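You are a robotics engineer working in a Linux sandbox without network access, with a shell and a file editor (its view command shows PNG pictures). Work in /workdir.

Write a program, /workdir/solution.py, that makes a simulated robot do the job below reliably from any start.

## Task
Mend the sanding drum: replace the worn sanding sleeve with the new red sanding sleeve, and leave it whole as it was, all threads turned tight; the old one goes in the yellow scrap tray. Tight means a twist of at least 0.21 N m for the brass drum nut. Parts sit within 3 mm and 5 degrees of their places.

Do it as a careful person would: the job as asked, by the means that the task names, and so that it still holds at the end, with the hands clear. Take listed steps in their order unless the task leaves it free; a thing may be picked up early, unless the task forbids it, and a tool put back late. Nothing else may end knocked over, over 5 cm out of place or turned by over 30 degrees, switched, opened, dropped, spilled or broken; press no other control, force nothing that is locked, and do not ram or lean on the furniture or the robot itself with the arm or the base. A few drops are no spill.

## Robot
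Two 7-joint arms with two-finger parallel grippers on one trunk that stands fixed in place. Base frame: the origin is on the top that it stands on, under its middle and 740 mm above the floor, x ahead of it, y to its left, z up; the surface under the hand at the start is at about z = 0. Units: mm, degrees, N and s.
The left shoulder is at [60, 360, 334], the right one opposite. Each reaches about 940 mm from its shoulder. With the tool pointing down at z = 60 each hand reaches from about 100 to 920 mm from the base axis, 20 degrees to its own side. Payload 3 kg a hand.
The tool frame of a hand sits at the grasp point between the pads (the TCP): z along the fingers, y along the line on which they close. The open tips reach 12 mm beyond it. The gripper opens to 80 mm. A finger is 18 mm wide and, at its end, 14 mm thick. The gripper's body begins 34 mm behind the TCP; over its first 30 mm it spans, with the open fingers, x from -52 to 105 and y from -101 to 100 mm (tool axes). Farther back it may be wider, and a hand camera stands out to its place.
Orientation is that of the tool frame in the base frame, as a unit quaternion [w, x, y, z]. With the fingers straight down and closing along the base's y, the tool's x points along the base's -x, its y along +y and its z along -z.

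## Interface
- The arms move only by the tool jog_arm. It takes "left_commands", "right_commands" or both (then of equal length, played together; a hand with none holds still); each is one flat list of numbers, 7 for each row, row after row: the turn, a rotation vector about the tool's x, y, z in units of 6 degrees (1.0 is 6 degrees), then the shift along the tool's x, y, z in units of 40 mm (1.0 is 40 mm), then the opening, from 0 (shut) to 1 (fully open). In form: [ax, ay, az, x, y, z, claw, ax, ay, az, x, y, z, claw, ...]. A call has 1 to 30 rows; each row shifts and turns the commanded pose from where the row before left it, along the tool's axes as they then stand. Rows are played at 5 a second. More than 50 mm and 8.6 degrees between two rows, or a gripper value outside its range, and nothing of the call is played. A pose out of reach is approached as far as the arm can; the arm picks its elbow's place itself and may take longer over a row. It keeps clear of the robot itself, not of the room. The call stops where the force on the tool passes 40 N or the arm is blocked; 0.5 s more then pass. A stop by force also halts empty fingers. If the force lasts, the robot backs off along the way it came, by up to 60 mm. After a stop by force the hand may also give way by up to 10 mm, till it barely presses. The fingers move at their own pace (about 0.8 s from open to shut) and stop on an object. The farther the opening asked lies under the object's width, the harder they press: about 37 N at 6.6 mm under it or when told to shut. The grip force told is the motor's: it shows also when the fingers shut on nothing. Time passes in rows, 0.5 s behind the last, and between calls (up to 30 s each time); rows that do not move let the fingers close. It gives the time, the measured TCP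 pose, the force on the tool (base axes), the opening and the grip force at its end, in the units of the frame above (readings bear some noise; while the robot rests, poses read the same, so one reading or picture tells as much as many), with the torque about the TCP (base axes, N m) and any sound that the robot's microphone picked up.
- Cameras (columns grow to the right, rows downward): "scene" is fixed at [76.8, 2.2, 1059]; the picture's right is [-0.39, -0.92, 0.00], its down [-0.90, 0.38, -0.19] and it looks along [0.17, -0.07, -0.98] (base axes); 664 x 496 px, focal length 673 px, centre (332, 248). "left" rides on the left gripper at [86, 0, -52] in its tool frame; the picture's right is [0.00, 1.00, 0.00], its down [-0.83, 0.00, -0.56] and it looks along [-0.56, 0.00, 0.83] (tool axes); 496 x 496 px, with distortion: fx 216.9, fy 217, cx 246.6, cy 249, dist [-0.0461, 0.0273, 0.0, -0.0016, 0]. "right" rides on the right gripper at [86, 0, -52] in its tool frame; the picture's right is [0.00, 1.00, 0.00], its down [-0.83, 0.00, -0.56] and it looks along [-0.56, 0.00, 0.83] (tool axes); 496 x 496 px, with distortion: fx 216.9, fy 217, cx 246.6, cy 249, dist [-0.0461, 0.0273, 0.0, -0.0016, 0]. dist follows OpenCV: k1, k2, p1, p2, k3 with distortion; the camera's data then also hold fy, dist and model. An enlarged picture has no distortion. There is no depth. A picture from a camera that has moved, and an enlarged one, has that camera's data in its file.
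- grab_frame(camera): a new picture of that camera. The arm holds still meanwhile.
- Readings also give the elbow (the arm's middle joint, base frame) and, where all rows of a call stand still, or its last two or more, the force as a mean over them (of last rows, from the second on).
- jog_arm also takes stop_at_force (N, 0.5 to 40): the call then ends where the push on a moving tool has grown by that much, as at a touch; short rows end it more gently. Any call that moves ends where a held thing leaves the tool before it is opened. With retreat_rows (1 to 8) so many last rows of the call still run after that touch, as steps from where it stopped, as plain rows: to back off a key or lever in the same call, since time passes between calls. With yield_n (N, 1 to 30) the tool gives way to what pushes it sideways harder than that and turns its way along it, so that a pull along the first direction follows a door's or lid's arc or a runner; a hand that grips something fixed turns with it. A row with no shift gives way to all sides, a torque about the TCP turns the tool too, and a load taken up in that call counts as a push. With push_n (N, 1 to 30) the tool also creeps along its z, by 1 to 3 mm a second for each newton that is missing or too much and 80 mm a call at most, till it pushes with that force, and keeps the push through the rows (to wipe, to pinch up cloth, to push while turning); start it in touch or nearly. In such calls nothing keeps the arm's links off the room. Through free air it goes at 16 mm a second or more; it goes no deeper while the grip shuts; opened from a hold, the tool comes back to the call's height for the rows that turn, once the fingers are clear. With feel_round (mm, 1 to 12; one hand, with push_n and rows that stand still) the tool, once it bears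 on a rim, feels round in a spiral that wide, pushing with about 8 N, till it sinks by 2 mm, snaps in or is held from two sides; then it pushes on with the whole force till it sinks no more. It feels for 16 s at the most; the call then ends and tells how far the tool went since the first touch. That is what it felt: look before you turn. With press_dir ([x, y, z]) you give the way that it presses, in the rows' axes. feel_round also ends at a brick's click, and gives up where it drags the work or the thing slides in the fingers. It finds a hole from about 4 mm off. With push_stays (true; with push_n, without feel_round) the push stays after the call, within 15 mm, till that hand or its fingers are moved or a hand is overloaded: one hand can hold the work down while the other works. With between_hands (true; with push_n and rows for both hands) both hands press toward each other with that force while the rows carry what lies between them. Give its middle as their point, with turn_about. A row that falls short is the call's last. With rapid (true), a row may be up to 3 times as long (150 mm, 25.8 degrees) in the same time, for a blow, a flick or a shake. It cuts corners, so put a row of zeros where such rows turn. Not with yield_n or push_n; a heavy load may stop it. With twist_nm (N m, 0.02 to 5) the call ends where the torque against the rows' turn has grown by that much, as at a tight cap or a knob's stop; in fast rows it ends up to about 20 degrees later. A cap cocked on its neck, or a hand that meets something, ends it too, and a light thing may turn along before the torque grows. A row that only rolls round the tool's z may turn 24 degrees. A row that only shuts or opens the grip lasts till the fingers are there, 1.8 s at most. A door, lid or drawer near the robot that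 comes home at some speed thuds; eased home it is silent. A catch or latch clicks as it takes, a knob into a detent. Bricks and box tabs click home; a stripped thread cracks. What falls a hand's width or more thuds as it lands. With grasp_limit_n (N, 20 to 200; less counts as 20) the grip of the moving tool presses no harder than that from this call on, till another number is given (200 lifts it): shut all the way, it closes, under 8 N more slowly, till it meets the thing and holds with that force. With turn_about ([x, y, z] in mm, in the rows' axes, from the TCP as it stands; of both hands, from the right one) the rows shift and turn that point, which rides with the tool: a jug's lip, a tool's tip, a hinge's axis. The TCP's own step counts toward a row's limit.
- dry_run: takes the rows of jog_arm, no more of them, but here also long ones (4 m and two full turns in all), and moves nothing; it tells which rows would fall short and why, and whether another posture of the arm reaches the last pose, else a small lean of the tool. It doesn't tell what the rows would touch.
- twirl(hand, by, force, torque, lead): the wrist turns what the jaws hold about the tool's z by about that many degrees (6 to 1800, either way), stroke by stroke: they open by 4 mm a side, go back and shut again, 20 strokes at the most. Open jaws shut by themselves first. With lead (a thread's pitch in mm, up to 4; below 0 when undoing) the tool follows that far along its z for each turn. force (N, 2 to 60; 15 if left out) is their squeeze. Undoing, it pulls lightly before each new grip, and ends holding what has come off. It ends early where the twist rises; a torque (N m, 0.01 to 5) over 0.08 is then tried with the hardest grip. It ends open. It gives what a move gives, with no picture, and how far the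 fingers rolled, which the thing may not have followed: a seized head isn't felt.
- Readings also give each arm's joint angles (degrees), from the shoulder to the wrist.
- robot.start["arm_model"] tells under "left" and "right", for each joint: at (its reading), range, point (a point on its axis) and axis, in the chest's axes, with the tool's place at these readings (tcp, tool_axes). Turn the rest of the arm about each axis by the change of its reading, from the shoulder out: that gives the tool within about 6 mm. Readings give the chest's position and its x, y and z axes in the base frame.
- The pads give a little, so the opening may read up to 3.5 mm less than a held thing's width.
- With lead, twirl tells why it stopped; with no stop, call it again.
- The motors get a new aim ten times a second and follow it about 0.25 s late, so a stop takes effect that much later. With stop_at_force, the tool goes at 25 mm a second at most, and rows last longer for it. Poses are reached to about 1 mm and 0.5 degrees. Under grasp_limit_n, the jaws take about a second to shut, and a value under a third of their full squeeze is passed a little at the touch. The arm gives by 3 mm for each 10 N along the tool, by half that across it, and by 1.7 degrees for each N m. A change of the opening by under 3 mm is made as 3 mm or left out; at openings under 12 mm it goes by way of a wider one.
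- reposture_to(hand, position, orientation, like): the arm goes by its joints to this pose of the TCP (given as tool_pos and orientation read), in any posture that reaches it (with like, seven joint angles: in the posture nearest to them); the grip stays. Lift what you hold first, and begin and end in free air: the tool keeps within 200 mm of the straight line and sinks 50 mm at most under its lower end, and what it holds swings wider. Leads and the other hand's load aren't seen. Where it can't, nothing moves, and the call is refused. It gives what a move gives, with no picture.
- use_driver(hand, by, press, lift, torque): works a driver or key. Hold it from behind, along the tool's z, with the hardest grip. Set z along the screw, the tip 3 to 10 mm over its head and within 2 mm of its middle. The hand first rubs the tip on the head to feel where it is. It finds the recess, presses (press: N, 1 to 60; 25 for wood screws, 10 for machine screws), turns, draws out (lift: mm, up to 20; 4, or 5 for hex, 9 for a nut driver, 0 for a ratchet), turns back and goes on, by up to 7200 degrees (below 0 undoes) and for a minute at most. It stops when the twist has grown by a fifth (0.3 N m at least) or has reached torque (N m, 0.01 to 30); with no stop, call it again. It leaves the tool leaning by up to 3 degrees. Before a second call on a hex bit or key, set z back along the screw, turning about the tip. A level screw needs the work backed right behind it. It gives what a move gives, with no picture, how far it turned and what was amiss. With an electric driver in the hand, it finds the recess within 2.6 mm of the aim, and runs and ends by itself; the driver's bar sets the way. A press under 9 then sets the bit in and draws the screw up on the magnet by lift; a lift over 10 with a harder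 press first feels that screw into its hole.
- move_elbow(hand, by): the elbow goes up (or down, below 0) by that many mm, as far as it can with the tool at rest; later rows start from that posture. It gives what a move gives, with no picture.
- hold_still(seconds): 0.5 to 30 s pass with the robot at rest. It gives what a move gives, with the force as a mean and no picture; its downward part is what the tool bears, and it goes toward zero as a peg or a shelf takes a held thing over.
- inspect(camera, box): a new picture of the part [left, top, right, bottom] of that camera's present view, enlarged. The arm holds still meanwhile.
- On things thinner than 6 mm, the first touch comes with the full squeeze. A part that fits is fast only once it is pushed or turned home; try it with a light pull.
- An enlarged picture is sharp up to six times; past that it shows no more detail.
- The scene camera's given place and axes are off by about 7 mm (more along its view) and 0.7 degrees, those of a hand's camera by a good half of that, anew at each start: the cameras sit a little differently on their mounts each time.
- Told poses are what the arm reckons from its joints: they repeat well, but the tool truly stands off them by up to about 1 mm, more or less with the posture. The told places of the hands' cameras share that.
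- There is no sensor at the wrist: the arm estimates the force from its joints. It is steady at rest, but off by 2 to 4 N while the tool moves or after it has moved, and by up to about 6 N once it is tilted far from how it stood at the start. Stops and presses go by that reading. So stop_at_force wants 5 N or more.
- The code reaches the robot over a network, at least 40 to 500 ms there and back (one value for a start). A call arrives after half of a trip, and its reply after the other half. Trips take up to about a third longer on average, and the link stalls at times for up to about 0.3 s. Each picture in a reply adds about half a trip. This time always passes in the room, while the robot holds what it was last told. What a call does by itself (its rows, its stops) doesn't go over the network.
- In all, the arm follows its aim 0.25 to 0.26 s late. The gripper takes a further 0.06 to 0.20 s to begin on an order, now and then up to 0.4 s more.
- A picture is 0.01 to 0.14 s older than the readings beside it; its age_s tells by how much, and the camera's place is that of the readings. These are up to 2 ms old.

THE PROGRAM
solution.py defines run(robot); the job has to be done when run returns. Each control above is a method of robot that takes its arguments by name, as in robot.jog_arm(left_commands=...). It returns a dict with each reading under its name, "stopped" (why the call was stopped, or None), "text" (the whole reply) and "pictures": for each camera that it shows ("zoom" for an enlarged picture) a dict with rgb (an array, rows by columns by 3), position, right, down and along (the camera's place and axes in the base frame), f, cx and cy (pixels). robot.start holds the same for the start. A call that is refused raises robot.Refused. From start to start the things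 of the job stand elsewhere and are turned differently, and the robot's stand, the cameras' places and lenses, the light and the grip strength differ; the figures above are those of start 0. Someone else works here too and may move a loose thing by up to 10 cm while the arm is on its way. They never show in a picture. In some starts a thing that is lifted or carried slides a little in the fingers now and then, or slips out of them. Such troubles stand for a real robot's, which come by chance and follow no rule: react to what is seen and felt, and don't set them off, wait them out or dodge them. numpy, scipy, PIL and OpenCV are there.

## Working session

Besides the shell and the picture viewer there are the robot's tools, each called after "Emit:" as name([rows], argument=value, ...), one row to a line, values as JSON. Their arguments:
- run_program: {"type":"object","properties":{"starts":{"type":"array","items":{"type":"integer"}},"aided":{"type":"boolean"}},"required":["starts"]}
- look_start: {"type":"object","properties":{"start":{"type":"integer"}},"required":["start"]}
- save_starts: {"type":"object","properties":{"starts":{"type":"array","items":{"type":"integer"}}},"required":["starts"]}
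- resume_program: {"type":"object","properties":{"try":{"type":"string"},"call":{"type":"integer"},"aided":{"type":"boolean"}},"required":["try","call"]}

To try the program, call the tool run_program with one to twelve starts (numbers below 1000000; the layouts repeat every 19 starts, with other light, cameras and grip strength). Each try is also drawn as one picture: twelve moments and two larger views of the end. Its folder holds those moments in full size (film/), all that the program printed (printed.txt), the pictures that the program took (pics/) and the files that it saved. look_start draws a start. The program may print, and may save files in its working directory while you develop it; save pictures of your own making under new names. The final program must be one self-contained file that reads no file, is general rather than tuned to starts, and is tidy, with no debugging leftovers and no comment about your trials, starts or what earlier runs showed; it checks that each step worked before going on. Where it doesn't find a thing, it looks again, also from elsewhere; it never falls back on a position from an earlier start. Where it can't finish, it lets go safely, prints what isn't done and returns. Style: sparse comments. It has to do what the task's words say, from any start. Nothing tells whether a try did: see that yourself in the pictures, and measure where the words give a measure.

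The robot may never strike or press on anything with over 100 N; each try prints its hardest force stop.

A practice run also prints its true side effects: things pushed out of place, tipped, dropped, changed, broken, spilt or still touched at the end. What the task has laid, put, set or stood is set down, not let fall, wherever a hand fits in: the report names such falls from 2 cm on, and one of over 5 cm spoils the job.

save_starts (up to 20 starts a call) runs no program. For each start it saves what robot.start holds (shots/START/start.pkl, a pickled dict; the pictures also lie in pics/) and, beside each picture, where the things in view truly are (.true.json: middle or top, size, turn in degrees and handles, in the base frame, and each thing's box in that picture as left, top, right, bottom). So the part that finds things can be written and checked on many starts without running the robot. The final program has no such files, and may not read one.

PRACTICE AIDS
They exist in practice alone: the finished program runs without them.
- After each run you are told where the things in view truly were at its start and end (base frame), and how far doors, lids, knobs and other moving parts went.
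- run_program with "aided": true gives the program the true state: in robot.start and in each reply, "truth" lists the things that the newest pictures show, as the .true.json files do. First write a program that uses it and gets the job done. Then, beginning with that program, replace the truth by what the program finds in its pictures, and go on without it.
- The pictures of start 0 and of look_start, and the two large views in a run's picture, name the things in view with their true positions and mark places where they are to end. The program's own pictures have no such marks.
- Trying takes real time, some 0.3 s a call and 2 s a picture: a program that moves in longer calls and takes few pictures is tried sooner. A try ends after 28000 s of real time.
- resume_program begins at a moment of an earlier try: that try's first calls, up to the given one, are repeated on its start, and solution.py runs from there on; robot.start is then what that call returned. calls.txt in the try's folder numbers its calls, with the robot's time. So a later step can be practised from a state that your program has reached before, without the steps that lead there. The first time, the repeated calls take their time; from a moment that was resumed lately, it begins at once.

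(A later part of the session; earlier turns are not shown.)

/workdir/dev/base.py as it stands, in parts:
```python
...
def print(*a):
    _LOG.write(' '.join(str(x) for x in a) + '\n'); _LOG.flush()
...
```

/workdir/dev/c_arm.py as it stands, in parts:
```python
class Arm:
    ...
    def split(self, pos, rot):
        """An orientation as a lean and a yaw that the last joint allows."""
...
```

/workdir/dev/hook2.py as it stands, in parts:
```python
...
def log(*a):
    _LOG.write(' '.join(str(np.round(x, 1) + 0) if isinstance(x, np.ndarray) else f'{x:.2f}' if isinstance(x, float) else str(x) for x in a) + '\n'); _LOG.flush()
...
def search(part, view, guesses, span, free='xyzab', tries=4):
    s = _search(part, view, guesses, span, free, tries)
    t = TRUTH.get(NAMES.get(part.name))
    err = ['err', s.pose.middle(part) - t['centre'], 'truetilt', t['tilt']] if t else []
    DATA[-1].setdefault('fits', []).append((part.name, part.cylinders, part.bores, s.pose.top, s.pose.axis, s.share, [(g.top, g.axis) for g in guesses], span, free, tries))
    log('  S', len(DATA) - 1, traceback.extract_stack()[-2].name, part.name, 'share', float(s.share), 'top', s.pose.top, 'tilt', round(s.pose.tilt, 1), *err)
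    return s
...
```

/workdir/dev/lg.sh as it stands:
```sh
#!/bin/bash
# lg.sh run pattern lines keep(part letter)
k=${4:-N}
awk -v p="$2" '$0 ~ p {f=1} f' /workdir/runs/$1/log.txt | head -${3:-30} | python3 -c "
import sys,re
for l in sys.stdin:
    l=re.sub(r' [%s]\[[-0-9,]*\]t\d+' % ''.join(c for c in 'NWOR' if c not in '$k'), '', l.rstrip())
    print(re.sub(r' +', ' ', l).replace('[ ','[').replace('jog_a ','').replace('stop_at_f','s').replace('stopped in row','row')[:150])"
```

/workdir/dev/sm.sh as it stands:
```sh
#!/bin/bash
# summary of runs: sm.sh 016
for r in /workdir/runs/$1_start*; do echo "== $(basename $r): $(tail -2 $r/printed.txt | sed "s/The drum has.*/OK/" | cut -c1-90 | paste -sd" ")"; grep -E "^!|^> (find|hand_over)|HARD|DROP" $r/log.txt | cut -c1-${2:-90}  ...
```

```bash
cd /workdir; dev/sm.sh 021 80 900; for s in 24 14 16; do echo == $s; grep -A400 "DROP red" runs/021_start$s/log.txt | grep -o -E "^  @[0-9]+|R\[[-0-9,]*\]t[0-9]+" | paste - - | awk '$2!=p {printf "%s %s; ", $1, $2; p=$2}' | cut -c1-400; echo; done
```

```text
== 021_start10: OK further 6.0 deg ff 42.2
 DROP nut at [ 186. -146. 176.]; ! set_down Slipped the nut slipped out of the fingers; > find nut; DROP washer at [ 294. -164. 178.]; ! set_down Slipped the washer slipped out of the fingers; > find washer; DROP washer at [ 281. -141. 183.]; ! line_up Slipped the washer slipped out of the fingers; > find washer; 
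== 021_start12: OK further 6.0 deg ff 33.6
 DROP washer at [330. 88. 130.]; ! set_down Slipped the washer slipped out of the fingers; > find washer; DROP worn sleeve at [296. 220. 255.]; ! look_at_tray Slipped the worn sleeve slipped out of the fingers; > find worn sleeve; DROP red sleeve at [280. -90. 218.]; ! line_up Slipped the red sleeve slipped out of the fingers; > find red sleeve; 
== 021_start14: Stopped: the red sleeve is not to be found. Not done: fit the red sleeve, fit the washer, 
 DROP nut at [258. 52. 175.]; ! set_down Slipped the nut slipped out of the fingers; > find nut; DROP red sleeve at [ 200. -146. 216.]; ! line_up Slipped the red sleeve slipped out of the fingers; > find red sleeve; ! find Trouble the red sleeve is not to be found; > find red sleeve; ! find Trouble the red sleeve is not to be found; > find red sleeve; ! find Trouble the red sleeve is not to be found; > find red sleeve; ! find Trouble the red sleeve is not to be found; > find red sleeve; ! find Trouble the red sleeve is not to be found; > find red sleeve; ! find Trouble the red sleeve is not to be found; 
== 021_start16: Stopped: no hand can get at the red sleeve. Not done: fit the red sleeve, fit the washer, 
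 DROP washer at [ 276. -272. 155.]; ! set_down Slipped the washer slipped out of the fingers; > find washer; DROP red sleeve at [ 267. -147. 213.]; ! line_up Slipped the red sleeve slipped out of the fingers; > find red sleeve; ! plan_grasp Trouble no hand can get at the red sleeve; ! plan_grasp Trouble no hand can get at the red sleeve; ! plan_grasp Trouble no hand can get at the red sleeve; ! plan_grasp Trouble no hand can get at the red sleeve; ! plan_grasp Trouble no hand can get at the red sleeve; ! plan_grasp Trouble no hand can get at the red sleeve; 
== 021_start2: OK further 3.0 deg ff 38.4
 DROP worn sleeve at [321. 70. 229.]; ! look_at_tray Slipped the worn sleeve slipped out of the fingers; > find worn sleeve; ! set_down Trouble there is no room to set the worn sleeve down; ! set_down Trouble there is no room to set the worn sleeve down; > find washer; DROP nut at [334. -16. 177.]; ! line_up Slipped the nut slipped out of the fingers; > find nut; > hand_over right; ! hand_over Trouble the hands cannot meet to turn the nut over; > hand_over right; 
== 021_start24: Stopped: the red sleeve is not to be found. Not done: fit the red sleeve, fit the washer, 
 DROP washer at [366. -20. 131.]; ! set_down Slipped the washer slipped out of the fingers; > find washer; DROP worn sleeve at [279. 130. 234.]; ! look_at_tray Slipped the worn sleeve slipped out of the fingers; > find worn sleeve; > find red sleeve; DROP red sleeve at [229. -11. 213.]; ! line_up Slipped the red sleeve slipped out of the fingers; > find red sleeve; ! find Trouble the red sleeve is not to be found; > find red sleeve; ! find Trouble the red sleeve is not to be found; > find red sleeve; ! find Trouble the red sleeve is not to be found; > find red sleeve; ! find Trouble the red sleeve is not to be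 found; > find red sleeve; ! find Trouble the red sleeve is not to be found; > find red sleeve; ! find Trouble the red sleeve is not to be found; 
== 021_start25: OK further 3.0 deg ff 37.7
 DROP red sleeve at [224. -80. 212.]; ! line_up Slipped the red sleeve slipped out of the fingers; > find red sleeve; DROP washer at [173. 35. 195.]; ! line_up Slipped the washer slipped out of the fingers; > find washer; DROP nut at [311. -26. 186.]; ! line_up Slipped the nut slipped out of the fingers; > find nut; 
== 021_start3: OK further 3.0 deg ff 38.5
 DROP red sleeve at [ 252. -116. 217.]; ! line_up Slipped the red sleeve slipped out of the fingers; > find red sleeve; DROP washer at [315. -53. 178.]; ! line_up Slipped the washer slipped out of the fingers; > find washer; > find nut; HARD stops so far: 1, the hardest at 40 N; DROP nut at [ 282. -181. 178.]; ! line_up Slipped the nut slipped out of the fingers; > find nut; 
== 021_start8: Stopped: no hand can get at the nut. Not done: fit and tighten the nut, check the work.
 DROP nut at [255. 40. 179.]; ! set_down Slipped the nut slipped out of the fingers; > find nut; DROP washer at [289. -83. 178.]; ! set_down Slipped the washer slipped out of the fingers; > find washer; ! look_at_tray Trouble the right arm has no way to where it is needed; ! look_at_tray Trouble the right arm has no way to where it is needed; DROP worn sleeve at [186. -42. 215.]; ! set_down Slipped the worn sleeve slipped out of the fingers; > find worn sleeve; ! plan_grasp Trouble no hand can get at the nut; ! plan_grasp Trouble no hand can get at the nut; ! plan_grasp Trouble no hand can get at the nut; ! plan_grasp Trouble no hand can get at the nut; ! plan_grasp Trouble no hand can get at the nut; ! plan_grasp Trouble no hand can get at the nut; ! plan_grasp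 Trouble no hand can get at the nut; 
== 021_start9: Stopped: the right arm has no way to where it is needed. Not done: put the worn sleeve in 
 DROP nut at [242. 55. 181.]; ! set_down Slipped the nut slipped out of the fingers; > find nut; DROP washer at [243. 55. 179.]; ! set_down Slipped the washer slipped out of the fingers; > find washer; ! look_at_tray Trouble the right arm has no way to where it is needed; ! look_at_tray Trouble the right arm has no way to where it is needed; ! look_at_tray Trouble the right arm has no way to where it is needed; ! look_at_tray Trouble the right arm has no way to where it is needed; DROP worn sleeve at [ 327. -129. 168.]; ! set_down Slipped the worn sleeve slipped out of the fingers; > find worn sleeve; ! look_at_tray Trouble the right arm has no way to where it is needed; ! look_at_tray Trouble the right arm has no way to where it is needed; ! look_at_tray Trouble the right arm has no way to where it is needed; 
== 24
@496 R[16,-99,27]t90; @497 R[-369,198,-702]t135; @499 R[-676,850,-713]t90; @502 R[-883,1384,-713]t90; @508 R[-888,1398,-713]t90; 

== 14
@459 R[128,-146,45]t130; @461 R[-68,-114,27]t90; @462 R[-73,-114,27]t90; 

== 16
@384 R[102,-69,27]t90; @386 R[61,-48,27]t90; @387 R[61,-47,27]t90; @405 R[61,-47,26]t90; 
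```

```bash
cd /workdir; for s in 2 3 8 9 10 12 14 16 24 25; do python3 - $s <<'EOF'
import sys,re
L=open(f'/workdir/runs/021_start{sys.argv[1]}/log.txt').read().split('\n')
out=[]
for i,l in enumerate(L):
    if 'DROP' in l:
        k={'nut':'N','washer':'W','worn':'O','red':'R'}[l.split()[1]]
        st=[m.group(0) for x in L[i:i+14] for m in [re.search(k+r'\[[-0-9,]*\]t\d+',x)] if m]
        out.append(f"{l.split('at')[1].strip()}->{st[min(5,len(st)-1)]}".replace('. ',',').replace(' ',''))
print(sys.argv[1], *out)
EOF
done; dev/lg.sh 021_start2 "DROP worn" 62 O | cut -c1-130
```

```text
2 [321,70,229.]->O[306,110,39]t90 [334,-16,177.]->N[319,114,21]t180
3 [252,-116,217.]->R[262,-120,37]t0 [315,-53,178.]->W[289,50,26]t19 [282,-181,178.]->N[283,-182,21]t0
8 [255,40,179.]->N[61,-8,15]t90 [289,-83,178.]->W[288,-83,18]t0 [186,-42,215.]->O[183,-33,37]t0
9 [242,55,181.]->N[243,55,139]t0 [243,55,179.]->W[243,55,117]t0 [327,-129,168.]->O[323,-131,37]t0
10 [186,-146,176.]->N[186,-144,21]t0 [294,-164,178.]->W[294,-163,18]t0 [281,-141,183.]->W[283,-136,18]t0
12 [330,88,130.]->W[329,88,18]t0 [296,220,255.]->O[291,239,41]t0 [280,-90,218.]->R[236,-139,37]t180
14 [258,52,175.]->N[258,54,21]t0 [200,-146,216.]->R[-73,-114,27]t90
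16 [276,-272,155.]->W[275,-272,18]t0 [267,-147,213.]->R[61,-47,27]t90
24 [366,-20,131.]->W[368,-19,18]t0 [279,130,234.]->O[277,106,64]t48 [229,-11,213.]->R[-888,1398,-713]t90
25 [224,-80,212.]->R[237,-129,37]t0 [173,35,195.]->W[159,39,27]t21 [311,-26,186.]->N[309,-24,21]t0
 DROP worn sleeve at [321. 70. 229.]
 @337 r p [306.5 157. 244.9] F [-0.4 0.6 1.7] w 66.50 ff 0.20 O[306,110,39]t90 heard: thud
 @341 r p [306.7 156.5 244.7] F [0. 0.3 1.5] w 0.00 ff 0.10 O[306,110,39]t90
! look_at_tray Slipped the worn sleeve slipped out of the fingers
> after_slip n 76 dry 20
 @342 r p [306.8 156.1 244.8] F [0. 0.3 1.5] w 80.00 ff 0.00 O[306,110,39]t90
 @345 r hold_ seconds=2 p [306.8 156.1 244.8] F [0.1 0.3 1.4] w 80.00 ff 0.10 O[306,110,39]t90
> find worn sleeve n 78 dry 20
 @347 r p [306.6 156. 299.9] F [-1.4 0.8 -1. ] w 80.00 ff 0.10 O[306,110,39]t90
 S 25 examine worn sleeve share 0.94 top [303.3 134.7 40.8] tilt 88.90 err [-0.3 -0.2 1.3] truetilt 90
> plan_grasp worn sleeve n 81 dry 21
 PLAN right lean/yaw [-43.7 -4.2 0. ] 95.56 axis [-0.7 0. -0.7] depth 3.50 open 76.00 route 3
 @353 r p [301.7 162.9 73. ] F [-0.6 -1.3 0.5] w 76.00 ff 0.20 O[306,110,39]t90
 S 26 look worn sleeve share 0.97 top [303.8 135.8 40.9] tilt 89.80 err [0.2 0.9 1.8] truetilt 90
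 @355 r p [301.9 157.4 66.4] F [-1.7 -0.8 1.4] w 76.00 ff 0.10 O[306,110,39]t90
 @357 r s=8 p [303.2 147.6 57. ] F [-1.6 -1.9 1.5] w 76.00 ff 0.10 O[306,110,39]t90 row 6 (right hand): the force on the tool chan
 @358 r s=10 p [303.2 147.3 57. ] F [-2.1 -0.1 0. ] w 76.10 ff 0.30 O[306,110,39]t90 row 5 (right hand): the force on the tool cha
 @360 r p [303.3 147.7 57.2] F [-2.5 -0.6 3.3] w 76.10 ff 0.30 O[306,110,39]t90
 @361 r p [300.1 178.8 88.2] F [-0.8 -1.2 -1.3] w 76.00 ff 0.00 O[306,110,39]t90
> plan_grasp worn sleeve n 88 dry 22
 @368 r p [468.7 -358.7 401.5] F [-1.3 0.9 0.9] w 76.00 ff 0.10 O[306,110,39]t90
 PLAN left lean/yaw [15.1 1.5 0. ] -84.48 axis [-1. 0. -0.3] depth 6.53 open 76.00 route 3
 @373 l p [308.4 79.7 84.1] F [0.1 0.9 1.9] w 76.20 ff 0.10 O[306,110,39]t90
 S 27 look worn sleeve share 0.92 top [304. 134.4 39.3] tilt 90.40 err [0.4 -0.4 0.5] truetilt 90
 @375 l p [308.8 81.9 74.4] F [-0.7 0.5 1.3] w 76.20 ff 0.00 O[306,110,39]t90
 @378 l s=8 p [307.9 91. 39.6] F [-0.5 0.3 2.4] w 76.20 ff 0.00 O[306,110,39]t90
 @380 l grasp_lim=22 p [307.9 91.1 39.5] F [-0.6 0.4 2.5] w 49.70 ff 21.50 O[306,110,38]t90
> lift left n 94 dry 24
 @382 l s=20 p [308.1 91.5 64.1] F [-0.8 0.2 1.1] w 49.60 ff 20.60 O[306,110,63]t90
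> look_at_tray left n 95 dry 24
 @384 l p [317.9 158.1 259.8] F [-0.4 0.2 2.1] w 49.60 ff 20.80 O[314,176,254]t105
> set_down left n 97 dry 25
 S 29 check_grip worn sleeve share 0.83 top [319.8 150.1 256.1] tilt 76.20 err [0.4 -2.2 -2.9] truetilt 105
! set_down Trouble there is no room to set the worn sleeve down
> set_down left n 98 dry 25
 S 30 check_grip worn sleeve share 0.84 top [319.8 150. 256. ] tilt 76.20 err [0.4 -2.3 -2.9] truetilt 105
 @396 l p [247.7 -259.2 101.3] F [-0.1 0.7 1.8] w 49.50 ff 21.10 O[260,-273,100]t91
 S 31 check_grip worn sleeve share 0.71 top [244.1 -254.2 98.7] tilt 89.50 err [1.2 0.6 -0.5] truetilt 91
 @401 l s=6 p [246.9 -259.4 46.9] F [-0.8 1.5 1.6] w 49.50 ff 20.10 O[260,-273,45]t91
 @403 l s=6 p [247. -259.1 40.2] F [-2.3 0.3 4.5] w 49.50 ff 20.40 O[260,-273,39]t91
 S 32 check_grip worn sleeve share 0.83 top [242.1 -254. 34.6] tilt 90.30 err [-0.9 0.7 -4.3] truetilt 91
 @405 l p [247.3 -259.1 39.2] F [-0.6 -0.4 3.4] w 65.50 ff 0.10 O[260,-272,38]t90
 @406 l p [239.9 -251.7 83.7] F [0.3 0.2 2. ] w 65.50 ff 0.10 O[260,-273,39]t90
 S 33 look worn sleeve share 0.89 top [242.9 -255.2 39.3] tilt 90.10 err [-0.1 -0.5 0.3] truetilt 90
> plan_grasp worn sleeve n 107 dry 35
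 PLAN left lean/yaw [-22.1 -20.4 0. ] -227.25 axis [-0.9 0. -0.5] depth 5.25 open 76.00 route 3
 @410 l p [232.1 -242.9 78.3] F [-0.8 0.5 1.9] w 76.50 ff 0.00 O[260,-273,39]t90
 S 34 look worn sleeve share 0.98 top [277. -291.7 39.3] tilt 90.20 err [0. -0.4 0.4] truetilt 90
 @412 l p [234.6 -245.9 71.6] F [-1.8 0.4 1.7] w 76.50 ff 0.10 O[260,-273,39]t90
 @414 l s=8 p [246.8 -259. 39.2] F [-1. -0.5 1.8] w 76.50 ff 0.10 O[260,-273,39]t90
 @417 l grasp_lim=22 p [246.9 -258.8 39.7] F [-1. -0.4 1.8] w 49.80 ff 21.20 O[260,-273,38]t90
> lift left n 112 dry 36
 @418 l s=20 p [246.9 -258.5 64.6] F [-1.9 -0.5 2.4] w 49.70 ff 20.90 O[260,-273,63]t90
> look_at_tray left n 113 dry 36
 @426 l p [320.6 159.4 259. ] F [-0.6 -0.3 1. ] w 49.70 ff 21.10 O[317,175,248]t120
> set_down left n 115 dry 37
 S 36 check_grip worn sleeve share 0.88 top [322.2 151.9 256.5] tilt 60.80 err [0.1 -1.9 -3.7] truetilt 120
! set_down Trouble there is no room to set the worn sleeve down
> set_down left n 116 dry 37
 S 37 check_grip worn sleeve share 0.85 top [322.5 152.7 257.7] tilt 60.70 err [0.4 -1.1 -2.5] truetilt 120
 @443 l p [226.4 -16.1 98.9] F [-0.1 1.5 1.5] w 49.70 ff 21.20 O[240,-3,98]t90
 S 38 check_grip worn sleeve share 0.86 top [222.4 -19.8 93.1] tilt 89.90 err [0.6 -0.6 -5. ] truetilt 90
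```

```bash
cd /workdir; wc -l dev/a_base.py dev/b_vision.py dev/c_arm.py dev/d_job.py; cat dev/a_base.py dev/b_vision.py
```

```text
  184 dev/a_base.py
  346 dev/b_vision.py
  217 dev/c_arm.py
  676 dev/d_job.py
 1423 total
"""Replaces the worn sleeve of a sanding drum that stands in a vice."""
import math
from contextlib import suppress
from dataclasses import dataclass
from itertools import product

import cv2
import numpy as np
from scipy import ndimage
from scipy.optimize import least_squares
from scipy.spatial.transform import Rotation

UP = np.array([0.0, 0.0, 1.0])

# Sizes of the kit in mm; heights are above the bench.
BOARD_Z, CORE_Z, STUD_Z = 12.0, 110.0, 141.0
TRAY_FLOOR_Z, TRAY_RIM_Z, TRAY_HALF = 16.0, 42.0, 65.0
PITCH, THREAD_TURNS = 1.25, 6.5
# The vice as blocks: offset from the drum (taken both ways), half sizes, height.
VICE = ((0, (80, 50), 22), (0, (32, 39), 52), (68, (38, 7), 40), (72, (8, 17), 46), (100, (4, 36), 38))
SEATING_NM, TIGHTENING_NM = 0.15, 0.4
FRAME_PX = 496


class Trouble(Exception):
    """A step that did not work."""


class Slipped(Trouble):
    """The held part has left the fingers."""


@dataclass(frozen=True)
class Part:
    """A round part; depths are measured from its top face."""
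    name: str
    colour: str
    cylinders: tuple  # radius, upper depth, lower depth
    bores: tuple = ()  # radius, depth
    seat_z: float = 0.0  # of the top face when the part is on the drum
    grip_depth: float = 0.0

    @property
    def radius(self):
        return max(c[0] for c in self.cylinders)

    @property
    def height(self):
        return max(c[2] for c in self.cylinders)

    @property
    def reversible(self):
        return len(self.cylinders) == 1


TUBE = ((27.0, 0, 50),), ((25.0, 0), (25.0, 50))
NUT = Part("nut", "brass", ((14.6, 0, 12), (9.0, 12, 17)), ((4.2, 0), (4.2, 17)), 140.0, 3.5)
WASHER = Part("washer", "steel", ((10.5, 0, 9), (27.0, 9, 12)), ((4.3, 0), (4.3, 12)), 123.0, -3.8)
WORN = Part("worn sleeve", "tan", *TUBE, 110.0, 0.0)
RED = Part("red sleeve", "red", *TUBE, 110.0, 3.0)
BLUE = Part("blue sleeve", "blue", *TUBE)
CORE = Part("core", "black", ((4.0, 0.8, 31), (22.5, 31, 36), (24.6, 36, 81), (27.0, 81, 84)), (), STUD_Z)


def drum_with(parts):
    """The drum as one shape, with these parts in their places."""
    cylinders, bores = [], []
    for part in (CORE, *parts):
        depth = STUD_Z - part.seat_z
        cylinders += [(r, a + depth, b + depth) for r, a, b in part.cylinders]
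        bores += [(r, a + depth) for r, a in part.bores[:1] if r > 10]
    return Part("drum", "", tuple(cylinders), tuple(bores), STUD_Z)


def unit(v):
    return np.asarray(v, float) / np.linalg.norm(v)


def distance(a, b):
    return float(np.linalg.norm(np.subtract(a, b)))


def angle(a, b):
    return math.degrees(math.acos(np.clip(a @ b, -1, 1)))


def turn(degrees):
    return Rotation.from_rotvec(degrees, degrees=True).as_matrix()


def rotvec(rot):
    return Rotation.from_matrix(rot).as_rotvec(degrees=True)


def swing(a, b):
    """The shortest rotation that takes direction a to direction b."""
    normal = np.cross(a, b)
    if np.linalg.norm(normal) < 1e-9:
        normal = np.cross(a, [1.0, 0.3, 0.1])
    return turn(unit(normal) * angle(a, b))


def down(yaw):
    return turn([0, 0, yaw]) @ np.diag([-1.0, 1.0, -1.0])


def at(xy, z):
    return np.array([xy[0], xy[1], z], float)


@dataclass
class Pose:
    """Where a round part is: the middle of its top face and its axis."""
    top: np.ndarray
    axis: np.ndarray

    @property
    def tilt(self):
        return angle(self.axis, UP)

    def middle(self, part):
        return self.top - self.axis * part.height / 2

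    def reversed(self, part):
        return Pose(self.top - self.axis * part.height, -self.axis)

    def moved(self, pos, rot):
        return Pose(pos + rot @ self.top, rot @ self.axis)

    def seen_from(self, pos, rot):
        return Pose(rot.T @ (self.top - pos), rot.T @ self.axis)


def upright(xy, z):
    return Pose(at(xy, z), UP)


def material(part, pose, inset=0.0, count=16):
    """Points on the rims of a part, or that far inside them."""
    t = np.arange(count) * 2 * math.pi / count
    rings = [np.column_stack([(r - inset) * np.cos(t), (r - inset) * np.sin(t), np.full(count, -depth)])
             for r, a, b in part.cylinders for depth in np.linspace(a + inset, b - inset, 3)]
    return np.vstack(rings) @ swing(UP, pose.axis).T + pose.top


def lowest(part, pose):
    return material(part, pose)[:, 2].min()


@dataclass
class Block:
    """A rectangle on the bench."""
    middle: np.ndarray
    yaw: float
    half: np.ndarray

    def outside(self, points):
        local = (points[..., :2] - self.middle) @ turn([0, 0, self.yaw])[:2, :2]
        return signed_distance(*np.moveaxis(np.abs(local) - self.half, -1, 0))


def signed_distance(a, b):
    """The distance to a shape that is bounded by two distances at right angles."""
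    return np.hypot(np.maximum(a, 0), np.maximum(b, 0)) + np.minimum(np.maximum(a, b), 0)


def box_points(x, y, z, spacing):
    axes = [np.linspace(lo, hi, math.ceil((hi - lo) / spacing) + 1) for lo, hi in (x, y, z)]
    points = np.stack(np.meshgrid(*axes), -1).reshape(-1, 3)
    return points[((points == points.min(0)) | (points == points.max(0))).any(1)]


def finger_boxes(opening):
    half = opening / 2
    boxes = [box_points((-9, 9), (half, half + 14), (-10, 12), 8),
             box_points((-10, 10), (half + 4, half + 36), (-34, -10), 12)]
    return boxes + [box * [1, -1, 1] for box in boxes]


HAND_BODY = np.vstack([box_points((-52, 36), (-101, 101), (-110, -34), 20),
                       box_points((36, 105), (-22, 22), (-80, -34), 15),
                       box_points((-50, 50), (-50, 50), (-260, -110), 30)])


# Hue from, hue to (degrees), least and most saturation.
COLOURS = {"red": (-14, 18, 0.42, 1), "blue": (198, 232, 0.45, 1), "brass": (28, 64, 0.42, 1),
           "yellow": (34, 62, 0.48, 1), "tan": (12, 95, 0.07, 0.44), "steel": (-60, 300, 0, 0.12),
           "green": (95, 222, 0.06, 0.45)}


def colour_mask(rgb, colour):
    hue, saturation, value = cv2.split(cv2.cvtColor(rgb.astype(np.float32) / 255, cv2.COLOR_RGB2HSV))
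    hue = (hue + 60) % 360 - 60
    first, last, least, most = COLOURS[colour]
    bright = value > (0.24 if colour == "steel" else 0.03)
    return bright & (hue >= first) & (hue <= last) & (saturation >= least) & (saturation <= most)


@dataclass
class Mount:
    """Where a camera sits in its tool frame."""
    eye: np.ndarray
    axes: np.ndarray

    @classmethod
    def told(cls, picture, pos, rot):
        axes = np.column_stack([picture[k] for k in ("right", "down", "along")])
        return cls(rot.T @ (picture["position"] - pos), rot.T @ axes)

    def nudged(self, values):
        return Mount(self.eye + values[:3], turn(values[3:6]) @ self.axes)


class View:
    """A pinhole picture from a hand camera."""

    def __init__(self, picture, pos, rot, opening, mount):
        self.rgb = np.asarray(picture["rgb"], np.uint8)
        self.smooth = cv2.GaussianBlur(self.rgb.astype(np.float32), (0, 0), 1.1)
        self.f, self.centre = picture["f"], np.array([picture["cx"], picture["cy"]])
        self.pos, self.rot = pos, rot
        self.set_mount(mount)
        self.blind = np.zeros(self.rgb.shape[:2], np.uint8)
        for box in finger_boxes(opening):
            self.cover(box @ rot.T + pos)

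    def set_mount(self, mount):
        self.eye, self.axes = self.pos + self.rot @ mount.eye, self.rot @ mount.axes

    def squash(self, pose, direction, share):
        """Lets a round outline stand for one that is pressed oval along a direction."""
        across = unit(np.cross(direction, pose.axis))
        stretch = np.eye(3) - share * np.outer(direction, direction) + share / 2 * np.outer(across, across)
        self.eye, self.axes = pose.top + np.linalg.solve(stretch, self.eye - pose.top), stretch @ self.axes

    def cover(self, points):
        pixels = np.clip(self.project(points), -5000, 5000).astype(np.int32)
        cv2.fillConvexPoly(self.blind, cv2.convexHull(pixels), 1)

    def project(self, points):
        local = (points - self.eye) @ self.axes
        return self.centre + self.f * local[..., :2] / np.maximum(local[..., 2:], 1.0)

    def scale(self, point):
        return self.f / max((point - self.eye) @ self.axes[:, 2], 1.0)

    def on_plane(self, pixels, z):
        rays = np.concatenate([(pixels - self.centre) / self.f, np.ones_like(pixels[..., :1])], -1) @ self.axes.T
        return self.eye + rays * (z - self.eye[2]) / np.minimum(rays[..., 2:], -1e-3)

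    def pick(self, image, pixels, outside=0):
        size = np.array(image.shape[1::-1])
        index = np.round(pixels).astype(int)
        inside = ((index >= 0) & (index < size)).all(-1)
        index = np.clip(index, 0, size - 1)
        return np.where(inside, image[index[..., 1], index[..., 0]], outside)

    def mask(self, colour):
        return colour_mask(self.smooth, colour)

    def shows(self, pixels):
        return self.pick(self.blind, pixels, 1) == 0


def behind(points, eye, radius, upper, lower):
    """Which points a cylinder about the z axis hides from the eye."""
    ray = eye - points
    a = (ray[:, :2] ** 2).sum(1) + 1e-9
    b = (ray[:, :2] * points[:, :2]).sum(1) / a
    square = b * b - ((points[:, :2] ** 2).sum(1) - radius ** 2) / a
    half = np.sqrt(np.maximum(square, 0))
    slab = np.sort((np.array([[-upper], [-lower]]) - points[:, 2]) / (ray[:, 2] + 1e-9), axis=0)
    return (square > 0) & (np.maximum(np.maximum(-b - half, slab[0]), 0) < np.minimum(half - b, slab[1]))


def outline(part, pose, view, spacing):
    """Points on the edges that the camera should see, and their normals in the picture."""
    frame = swing(UP, pose.axis)
    eye = frame.T @ (view.eye - pose.top)
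    points, tangents = [], []
    circles = [(r, depth) for r, *depths in part.cylinders for depth in depths] + list(part.bores)
    for r, depth in circles:
        t = np.linspace(0, 2 * math.pi, max(20, int(2 * math.pi * r / spacing)), endpoint=False)
        points.append(np.column_stack([r * np.cos(t), r * np.sin(t), np.full(len(t), -depth)]))
        tangents.append(np.column_stack([-np.sin(t), np.cos(t), 0 * t]))
    for r, upper, lower in part.cylinders:
        if np.hypot(*eye[:2]) > r:
            depths = np.arange(upper + 1, lower - 0.5, spacing)
            for side in (-1, 1):
                t = math.atan2(eye[1], eye[0]) + side * math.acos(r / np.hypot(*eye[:2]))
                points.append([r * math.cos(t), r * math.sin(t), 0] - depths[:, None] * UP)
                tangents.append(np.tile(UP, (len(depths), 1)))
    points, tangents = np.vstack(points), np.vstack(tangents)
    seen = ~np.any([behind(points, eye, r - 0.05, a + 0.05, b - 0.05) for r, a, b in part.cylinders], axis=0)
    points = points[seen] @ frame.T + pose.top
    pixels = view.project(points)
    along = view.project(points + 0.1 * tangents[seen] @ frame.T) - pixels
    normals = along[:, ::-1] * [1, -1] / (np.linalg.norm(along, axis=1, keepdims=True) + 1e-9)
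    return points, pixels, normals


def match_edges(part, pose, view, reach):
    """For each outline point in sight: the point, its normal, the edge found and its weight."""
    points, pixels, normals = outline(part, pose, view, 1.5)
    shown = view.shows(pixels)
    points, pixels, normals = points[shown], pixels[shown], normals[shown]
    if not len(points):
        return points, normals, pixels, np.zeros(0)
    span = max(2.5, reach * view.scale(pose.top))
    steps = np.arange(-math.ceil(span) - 2, math.ceil(span) + 3)
    profile = 0
    for shift in (-2, 0, 2):
        line = (pixels + shift * normals[:, ::-1] * [1, -1])[:, None] + steps[:, None] * normals[:, None]
        profile = profile + cv2.remap(view.smooth, line.astype(np.float32), None, cv2.INTER_LINEAR,
                                      borderMode=cv2.BORDER_REPLICATE) / 3
    contrast = np.linalg.norm(np.gradient(np.log(profile + 25), axis=1), axis=2)
    before, here, after = contrast[:, :-2], contrast[:, 1:-1], contrast[:, 2:]
    merit = (here >= before) * (here > after) * here / (here + 0.06) * np.exp(-(steps[1:-1] / span) ** 2)
    row, best = np.arange(len(points)), merit.argmax(1)
    a, b, c = before[row, best], here[row, best], after[row, best]
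    offset = steps[1:-1][best] + np.clip(0.5 * (c - a) / np.maximum(2 * b - a - c, 1e-6), -0.5, 0.5)
    weight = np.clip((b - 0.012) / 0.025, 0, 1) * (merit[row, best] > 0)
    return points, normals, pixels + offset[:, None] * normals, weight


def misfit(view, points, normals, edges):
    """Distances in mm between outline points and their edges."""
    if not len(points):
        return np.zeros(0)
    return ((view.project(points) - edges) * normals).sum(1) / view.scale(points.mean(0))


def fit(part, pose, view, free, reaches):
    """Moves a pose till its outline lies on the edges; a and b are its two tilts."""
    slots = ["xyzab".index(k) for k in free]
    for reach in reaches:
        points, normals, edges, weight = match_edges(part, pose, view, reach)
        pivot, frame = pose.middle(part), swing(UP, pose.axis)

        def motion(values):
            full = np.zeros(5)
            full[slots] = values
            rot = turn(frame[:, :2] @ full[3:])
            return pivot + full[:3] - rot @ pivot, rot

        def residuals(values):
            shift, rot = motion(values)
            return np.concatenate([0.02 * values, weight * misfit(view, points @ rot.T + shift, normals, edges)])

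        values = least_squares(residuals, np.zeros(len(slots)), loss="cauchy", f_scale=reach / 3, max_nfev=6).x
        pose = pose.moved(*motion(values))
    return pose


@dataclass
class Sighting:
    pose: Pose
    share: float  # of the outline that the picture bears out
    merit: float


def judge(part, pose, view):
    points, normals, edges, weight = match_edges(part, pose, view, 0.6)
    limit = max(0.5, 1.0 / view.scale(pose.top))
    found = (weight / (1 + (misfit(view, points, normals, edges) / limit) ** 4)).sum()
    share = found / max(len(points), 0.5 * len(outline(part, pose, view, 1.5)[0]))
    if part.colour:
        pixels = view.project(material(part, pose, 1.2))
        pixels = pixels[view.shows(pixels)]
        coloured = view.pick(view.mask(part.colour), pixels).sum() / max(len(pixels), 1)
        share *= min(1.0, (0.8 if part.colour == "steel" else 0.3) + coloured * 1.2)
    return Sighting(pose, share, found * share)


class Scanner:
    """Slides a part's outline over a coarse copy of a picture."""

    def __init__(self, part, view, near, coarseness):
        self.part, self.view = part, view
        self.shrink = min(1.0, 1 / (coarseness * view.scale(near)))
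        small = cv2.resize(view.rgb, None, fx=self.shrink, fy=self.shrink, interpolation=cv2.INTER_AREA)
        gy, gx = np.gradient(np.log(cv2.GaussianBlur(small.astype(np.float32), (0, 0), 0.6) + 25), axis=(0, 1))
        maps = []
        for t in np.arange(8) * math.pi / 8:
            across = np.linalg.norm(gx * math.cos(t) + gy * math.sin(t), axis=2)
            along = np.linalg.norm(gy * math.cos(t) - gx * math.sin(t), axis=2)
            edge = np.maximum(across - along, 0)
            edge = edge / (edge + 0.04)
            maps.append((edge + cv2.dilate(edge, np.ones((3, 3)))) / 2)
        colour = colour_mask(small, part.colour) if part.colour else np.zeros(small.shape[:2])
        self.maps = np.array(maps + [colour], np.float32)
        self.maps[:, cv2.resize(view.blind, small.shape[1::-1]) > 0] = 0.3
        self.maps = np.pad(self.maps, ((0, 0), (1, 1), (1, 1)), constant_values=0.3)

    def best_shift(self, pose, span):
        part, view = self.part, self.view
        _, pixels, normals = outline(part, pose, view, 4.0)
        middle = pose.middle(part)
        scale = view.scale(middle)
        reach = math.ceil(span * scale * self.shrink)
        steps = np.arange(-reach, reach + 1)

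        def mean(layers, pixels):
            u, v = np.round((pixels + 0.5) * self.shrink + 0.5).astype(int).T
            rows = np.clip(v[:, None] + steps, 0, self.maps.shape[1] - 1)
            columns = np.clip(u[:, None] + steps, 0, self.maps.shape[2] - 1)
            return self.maps[np.reshape(layers, (-1, 1, 1)), rows[:, :, None], columns[:, None, :]].mean(0)

        score = mean(np.round(np.arctan2(normals[:, 1], normals[:, 0]) * 8 / math.pi).astype(int) % 8, pixels)
        if part.colour:
            rim = view.project(material(part, pose, -4.0)).astype(np.float32)
            inside = mean(8, view.project(material(part, pose, 1.5, 8)))
            score += (0.1 if part.colour == "steel" else 0.5) * (inside - mean(8, cv2.convexHull(rim)[:, 0]))
        row, column = np.unravel_index(score.argmax(), score.shape)
        shift = view.axes[:, :2] @ [steps[column], steps[row]] / (scale * self.shrink)
        return float(score.max()), Pose(pose.top + shift, pose.axis)


def search(part, view, guesses, span, free="xyzab", tries=4):
    """The best fit of a part within span mm of any of the guessed poses."""
    coarseness = 1.6 if part.reversible else 1.0
    scanner = Scanner(part, view, guesses[0].top, coarseness)
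    ranked = sorted((scanner.best_shift(guess, span) for guess in guesses), key=lambda hit: -hit[0])
    reaches = [r for r in (4, 3, 3, 2, 2, 1.2, 0.8, 0.6, 0.6) if r <= 2.5 * coarseness]
    sightings = [judge(part, fit(part, pose, view, free, reaches), view) for _, pose in ranked[:tries]]
    best = max(sightings, key=lambda s: s.merit)
    step = 1.5 * distance(best.pose.top, view.eye) / part.radius
    rivals = along_sight(best.pose, view, (-step, step)) if "z" in free else []
    if "a" in free and not part.reversible:
        _, upper, lower = max(part.cylinders)
        rivals.append(Pose(best.pose.top - best.pose.axis * (upper + lower), -best.pose.axis))
    sightings += [judge(part, fit(part, pose, view, free, (1, 0.8, 0.6, 0.6)), view) for pose in rivals]
    return max(sightings, key=lambda s: s.merit)


def along_sight(pose, view, depths):
    return [Pose(pose.top + depth * unit(pose.top - view.eye), pose.axis) for depth in depths]


def calibrate(mount, shape, sightings):
    """The true mount and the place of an upright shape, from several views of it."""
    matches = []
    for view, pose in sightings:
        points, normals, edges, weight = match_edges(shape, pose, view, 0.6)
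        matches.append((view, points - pose.top, normals, edges, 6 * weight / np.linalg.norm(weight)))

    def residuals(values):
        out = [values[:3] / 8, values[3:6] / 0.4]
        for view, points, normals, edges, weight in matches:
            view.set_mount(mount.nudged(values))
            out.append(weight * misfit(view, points + at(values[6:], shape.seat_z), normals, edges))
        return np.concatenate(out)

    values = least_squares(residuals, np.concatenate([np.zeros(6), sightings[0][1].top[:2]])).x
    return mount.nudged(values), values[6:]


def axes_for(part, step):
    """Directions for a part's axis, about step degrees apart."""
    axes = []
    for tilt in range(0, 91 if part.reversible else 181, step):
        count = max(1, round(360 * math.sin(math.radians(tilt)) / step))
        headings = np.arange(count // 2 if part.reversible and tilt == 90 else count) * 360 / count
        axes += [turn([0, 0, heading]) @ turn([0, tilt, 0]) @ UP for heading in headings]
    return axes


def resting(part, xy, axis, floor):
    pose = Pose(at(xy, 0) + axis * part.height / 2, axis)
    return Pose(pose.top + UP * (floor - lowest(part, pose)), axis)


def candidates(part, view, shapes, count):
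    """The likeliest places in a wide picture, for a part lying like one of the given poses."""
    scanner = Scanner(part, view, view.on_plane(view.centre * [1, 0.6], 0), 1.3)
    hits = []
    for x in range(110, 470, 50):
        for y in range(-475, 500, 50):
            for shape in shapes:
                guess = Pose(shape.top + [x, y, 0], shape.axis)
                middle = guess.middle(part)
                if view.shows(view.project(middle)) and view.scale(middle) > 0.3:
                    score, pose = scanner.best_shift(guess, 27)
                    hits.append((score, view.on_plane(view.project(pose.middle(part)), middle[2])))
    places = []
    for _, place in sorted(hits, key=lambda hit: -hit[0]):
        if len(places) < count and all(distance(place[:2], other[:2]) > 30 for other in places):
            places.append(place)
    return places


MAP_GRID = np.stack(np.meshgrid(np.arange(60, 520, 2.0), np.arange(-560, 560, 2.0), indexing="ij"), -1)


def top_view(view, image, z):
    """A picture laid flat on the plane at height z."""
    pixels = view.project(np.dstack([MAP_GRID, np.full(MAP_GRID.shape[:2], z)]))
    return view.pick(image, pixels) * view.shows(pixels)


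def patches(mask):
    """The connected patches of a top view as rectangles, the largest first."""
    labels, count = ndimage.label(ndimage.binary_opening(mask, iterations=2))
    sizes = ndimage.sum(mask, labels, range(1, count + 1))
    rectangles = [cv2.minAreaRect(MAP_GRID[labels == i + 1].astype(np.float32)) for i in np.argsort(-sizes)[:5]]
    return [Block(np.array(middle), yaw, np.array(size) / 2 + 1) for middle, size, yaw in rectangles]


def find_board(views):
    mask = np.any([top_view(view, view.mask("green"), BOARD_Z) for view in views], axis=0)
    return next((b for b in patches(mask) if 100 < b.half.min() < 150 and b.half.max() > 200), None)


def find_tray(views):
    for view in views:
        for block in patches(top_view(view, view.mask("yellow"), TRAY_RIM_Z - 8)):
            if np.abs(block.half - TRAY_HALF).max() < 11:
                return Block(block.middle, block.yaw, np.full(2, TRAY_HALF))
    return None


def vice_yaw(views, drum):
    """The heading of the vice's plate, which is bluer than the board."""
    near = np.linalg.norm(MAP_GRID - drum, axis=2) < 100
    blue = np.max([top_view(view, np.log((view.smooth[..., 2] + 10) / (view.smooth[..., 0] + 10)) + 2, 22)[near]
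                   for view in views], axis=0)
    blue = np.clip(blue, *np.percentile(blue, [35, 80]))
    return max(range(0, 180, 2), key=lambda yaw: blue[Block(drum, yaw, VICE[0][1]).outside(MAP_GRID[near]) < 0].mean())
```

```bash
cd /workdir; cat dev/c_arm.py
```

```text
class Arm:
    def __init__(self, robot, side, state):
        self.robot, self.side, self.state = robot, side, state
        self.sign = 1 if side == "left" else -1
        self.shoulder = np.array(state["arm_model"][side]["point"][0][:2])
        self.wrist_middle = np.mean(state["arm_model"][side]["range"][6])
        self.aim = self.pos, self.rot
        self.opening = min(self.width, 80.0)
        self.mount = self.lens = None
        self.part = self.held = None  # what the hand holds, and its pose in the tool frame

    def reading(self, name):
        return self.state[f"{self.side}_{name}"]

    @property
    def pos(self):
        return np.array(self.reading("tool_pos"), float)

    @property
    def rot(self):
        w, x, y, z = self.reading("orientation")
        return Rotation.from_quat([x, y, z, w]).as_matrix()

    @property
    def width(self):
        return self.reading("gripper_width")

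    @property
    def squeeze(self):
        return self.reading("finger_force")

    @property
    def load(self):
        return self.held.moved(self.pos, self.rot)

    def call(self, name, **args):
        reply = getattr(self.robot, name)(**args)
        self.state.update(reply)
        return reply

    def picture(self, box):
        picture = self.call("inspect", camera=self.side, box=[int(v) for v in box])["pictures"]["zoom"]
        self.mount = self.mount or Mount.told(picture, self.pos, self.rot)
        return View(picture, self.pos, self.rot, self.width, self.mount)

    def wide(self):
        view = self.picture([0, 0, FRAME_PX, FRAME_PX])
        self.lens = view.f, view.centre
        return view

    def zoom(self, point, half):
        """An enlarged picture of what lies within half mm of a point."""
        f, centre = self.lens
        local = (self.rot.T @ (point - self.pos) - self.mount.eye) @ self.mount.axes
        depth = max(local[2], 30.0)
        size = int(np.clip(half * f * np.linalg.norm(local) / depth ** 2, FRAME_PX / 12, FRAME_PX / 2))
        middle = np.clip(centre + f * local[:2] / depth, size, FRAME_PX - size).astype(int)
        return self.picture([*middle - size, *middle + size])

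    def reach(self, pos):
        return distance(pos[:2], self.shoulder)

    def easy_yaw(self, pos):
        """The yaw at which the last joint is in the middle of its range."""
        dx, dy = pos[:2] - self.shoulder
        return math.degrees(math.atan2(dy, dx)) - 45 * self.sign

    def split(self, pos, rot):
        """An orientation as a lean and a yaw that the last joint allows."""
        lean = swing(-UP, rot[:, 2])
        flat = lean.T @ rot
        wound = self.sign * (self.reading("joint angles")[6] - self.wrist_middle)
        middle = self.easy_yaw(pos) + np.clip(wound, -29, 29)
        yaw = math.degrees(math.atan2(-flat[1, 0], -flat[0, 0]))
        return rotvec(lean), middle + (yaw - middle + 180) % 360 - 180

    def wrist_turn(self, pos, rot):
        return abs(self.split(pos, rot)[1] - self.easy_yaw(pos))

    def between(self, poses, step, swivel):
        """Poses in short steps along a chain of poses."""
        out = [poses[0]]
        for (start, start_rot), (goal, goal_rot) in zip(poses, poses[1:]):
            (lean0, yaw0), (lean1, yaw1) = self.split(start, start_rot), self.split(goal, goal_rot)
            count = math.ceil(max(1, distance(goal, start) / step, (distance(lean1, lean0) + abs(yaw1 - yaw0)) / swivel))
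            out += [(start + t * (goal - start), turn(lean0 + t * (lean1 - lean0)) @ down(yaw0 + t * (yaw1 - yaw0)))
                    for t in np.arange(1, count + 1) / count]
        return out

    def commands(self, poses):
        claw = min(max(self.opening / 80, 0.0), 1.0)
        rows = [[*rotvec(rot.T @ next_rot) / 6, *rot.T @ (next_pos - pos) / 40, claw]
                for (pos, rot), (next_pos, next_rot) in zip(poses, poses[1:])]
        return {f"{self.side}_commands": [float(v) for row in rows for v in row]}

    def can_follow(self, poses):
        try:
            reply = self.robot.dry_run(**self.commands(self.between([self.aim, *poses], 110, 28)))
        except self.robot.Refused:
            return False
        return "fall short" not in reply["text"]

    def follow(self, poses, step=45.0, swivel=7.5, **options):
        """Moves through the poses; gives the reason if the arm was stopped."""
        poses = self.between([self.aim, *poses], step, swivel)
        for first in range(0, len(poses) - 1, 30):
            chunk = poses[first:first + 31]
            stopped = self.call("jog_arm", **self.commands(chunk), **options)["stopped"]
            # Rows start from the commanded pose, which the readings only scatter about.
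            pos, rot = chunk[-1]
            trust = 1.0 if stopped or distance(pos, self.pos) > 2.5 else 0.3
            self.aim = pos + trust * (self.pos - pos), turn(trust * rotvec(self.rot @ rot.T)) @ rot
            if "left the tool" in (stopped or ""):
                self.jaws(self.opening)
            self.feel_grip()
            if stopped:
                return stopped
        return None

    def feel_grip(self):
        if self.part and (self.width < 10 or self.squeeze < 1.5):
            raise Slipped(f"the {self.part.name} slipped out of the fingers")

    def move(self, pos, rot=None, step=45.0, **options):
        return self.follow([(pos, self.aim[1] if rot is None else rot)], step, **options)

    def shift(self, by, step=45.0, **options):
        return self.move(self.aim[0] + by, None, step, **options)

    def is_at(self, pos, rot):
        return distance(self.pos, pos) < 4 and np.linalg.norm(rotvec(self.rot.T @ rot)) < 3

    def jaws(self, opening, **options):
        self.opening = opening
        self.call("jog_arm", **self.commands([self.aim, self.aim]), **options)

    def release(self, opening):
        self.part = self.held = None
        self.jaws(min(opening, 80.0))

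    def reposture(self, pos, rot):
        x, y, z, w = Rotation.from_matrix(rot).as_quat()
        self.call("reposture_to", hand=self.side, position=[float(v) for v in pos],
                  orientation=[float(v) for v in (w, x, y, z)])
        self.aim = self.pos, self.rot

    def twirl(self, by, torque):
        reply = self.call("twirl", hand=self.side, by=by, force=20, torque=torque, lead=math.copysign(PITCH, by))
        self.aim = self.pos, self.rot
        self.opening = self.width
        return reply["text"]


def part_gap(points, part, pose):
    offset = points - pose.top
    depth = -offset @ pose.axis
    out = np.linalg.norm(offset + depth[:, None] * pose.axis, axis=1)
    return min(signed_distance(out - r, np.maximum(upper - depth, depth - lower)).min()
               for r, upper, lower in part.cylinders)


class Bench:
    """Where the things were last seen, and how much room they leave."""
    DRUM_HULL = Part("drum", "", ((27.0, 0, STUD_Z),))

    def __init__(self):
        self.board = self.tray = self.drum = self.vice_yaw = None
        self.mounted = [WORN, WASHER, NUT]
        self.loose = {}

    @property
    def mapped(self):
        return self.vice_yaw is not None

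    def drum_shape(self, without=None):
        return drum_with(part for part in self.mounted if part != without)

    def could_hold(self, part, pose):
        """Whether a part can lie like that: on the bench, on the vice or on the drum."""
        middle = pose.middle(part)
        aside = distance(middle[:2], self.drum) if self.mapped else math.inf
        ceiling = 145 if aside < 45 else 65 if aside < 130 else 45
        elsewhere = all(distance(middle, place.middle(other)) > 12 or other.radius != part.radius
                        for other, place in self.loose.items() if other != part)
        return -14 < lowest(part, pose) < ceiling and elsewhere

    def pose(self, part):
        return upright(self.drum, part.seat_z) if part in self.mounted else self.loose[part]

    def floor(self, points):
        return np.where(self.tray.outside(points) < 0, TRAY_FLOOR_Z, BOARD_Z * (self.board.outside(points) < 0))

    def vice_gap(self, points):
        along = turn([0, 0, self.vice_yaw])[:2, 0]
        return min(signed_distance(Block(self.drum + side * along, self.vice_yaw, half).outside(points),
                                   points[:, 2] - height).min()
                   for offset, half, height in VICE for side in {offset, -offset})

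    def gap(self, points, ignore=None):
        """The least distance from the points to anything that stands on the bench."""
        back = self.board.middle[0] + self.board.half.min()
        leaflet = 0.92 * (back + 10 + 0.42 * points[:, 2] - points[:, 0])
        rim = signed_distance(np.abs(self.tray.outside(points) + 4) - 4, points[:, 2] - TRAY_RIM_Z)
        drum = part_gap(points, self.drum_shape(ignore), upright(self.drum, STUD_Z))
        return min(leaflet.min(), rim.min(), self.vice_gap(points), drum,
                   *(part_gap(points, part, pose) for part, pose in self.loose.items() if part != ignore))

    def hand_gap(self, pos, rot, opening, ignore=None):
        """The room round a hand; below zero if it would touch the floor."""
        body = HAND_BODY @ rot.T + pos
        points = np.vstack([body, np.vstack(finger_boxes(opening)) @ rot.T + pos])
        headroom = points[:, 2] - self.floor(points)
        if headroom.min() < 0.5 or headroom[:len(body)].min() < 4:
            return -99.0
        return min(self.gap(points, ignore), part_gap(body, self.DRUM_HULL, upright(self.drum, STUD_Z)))
```

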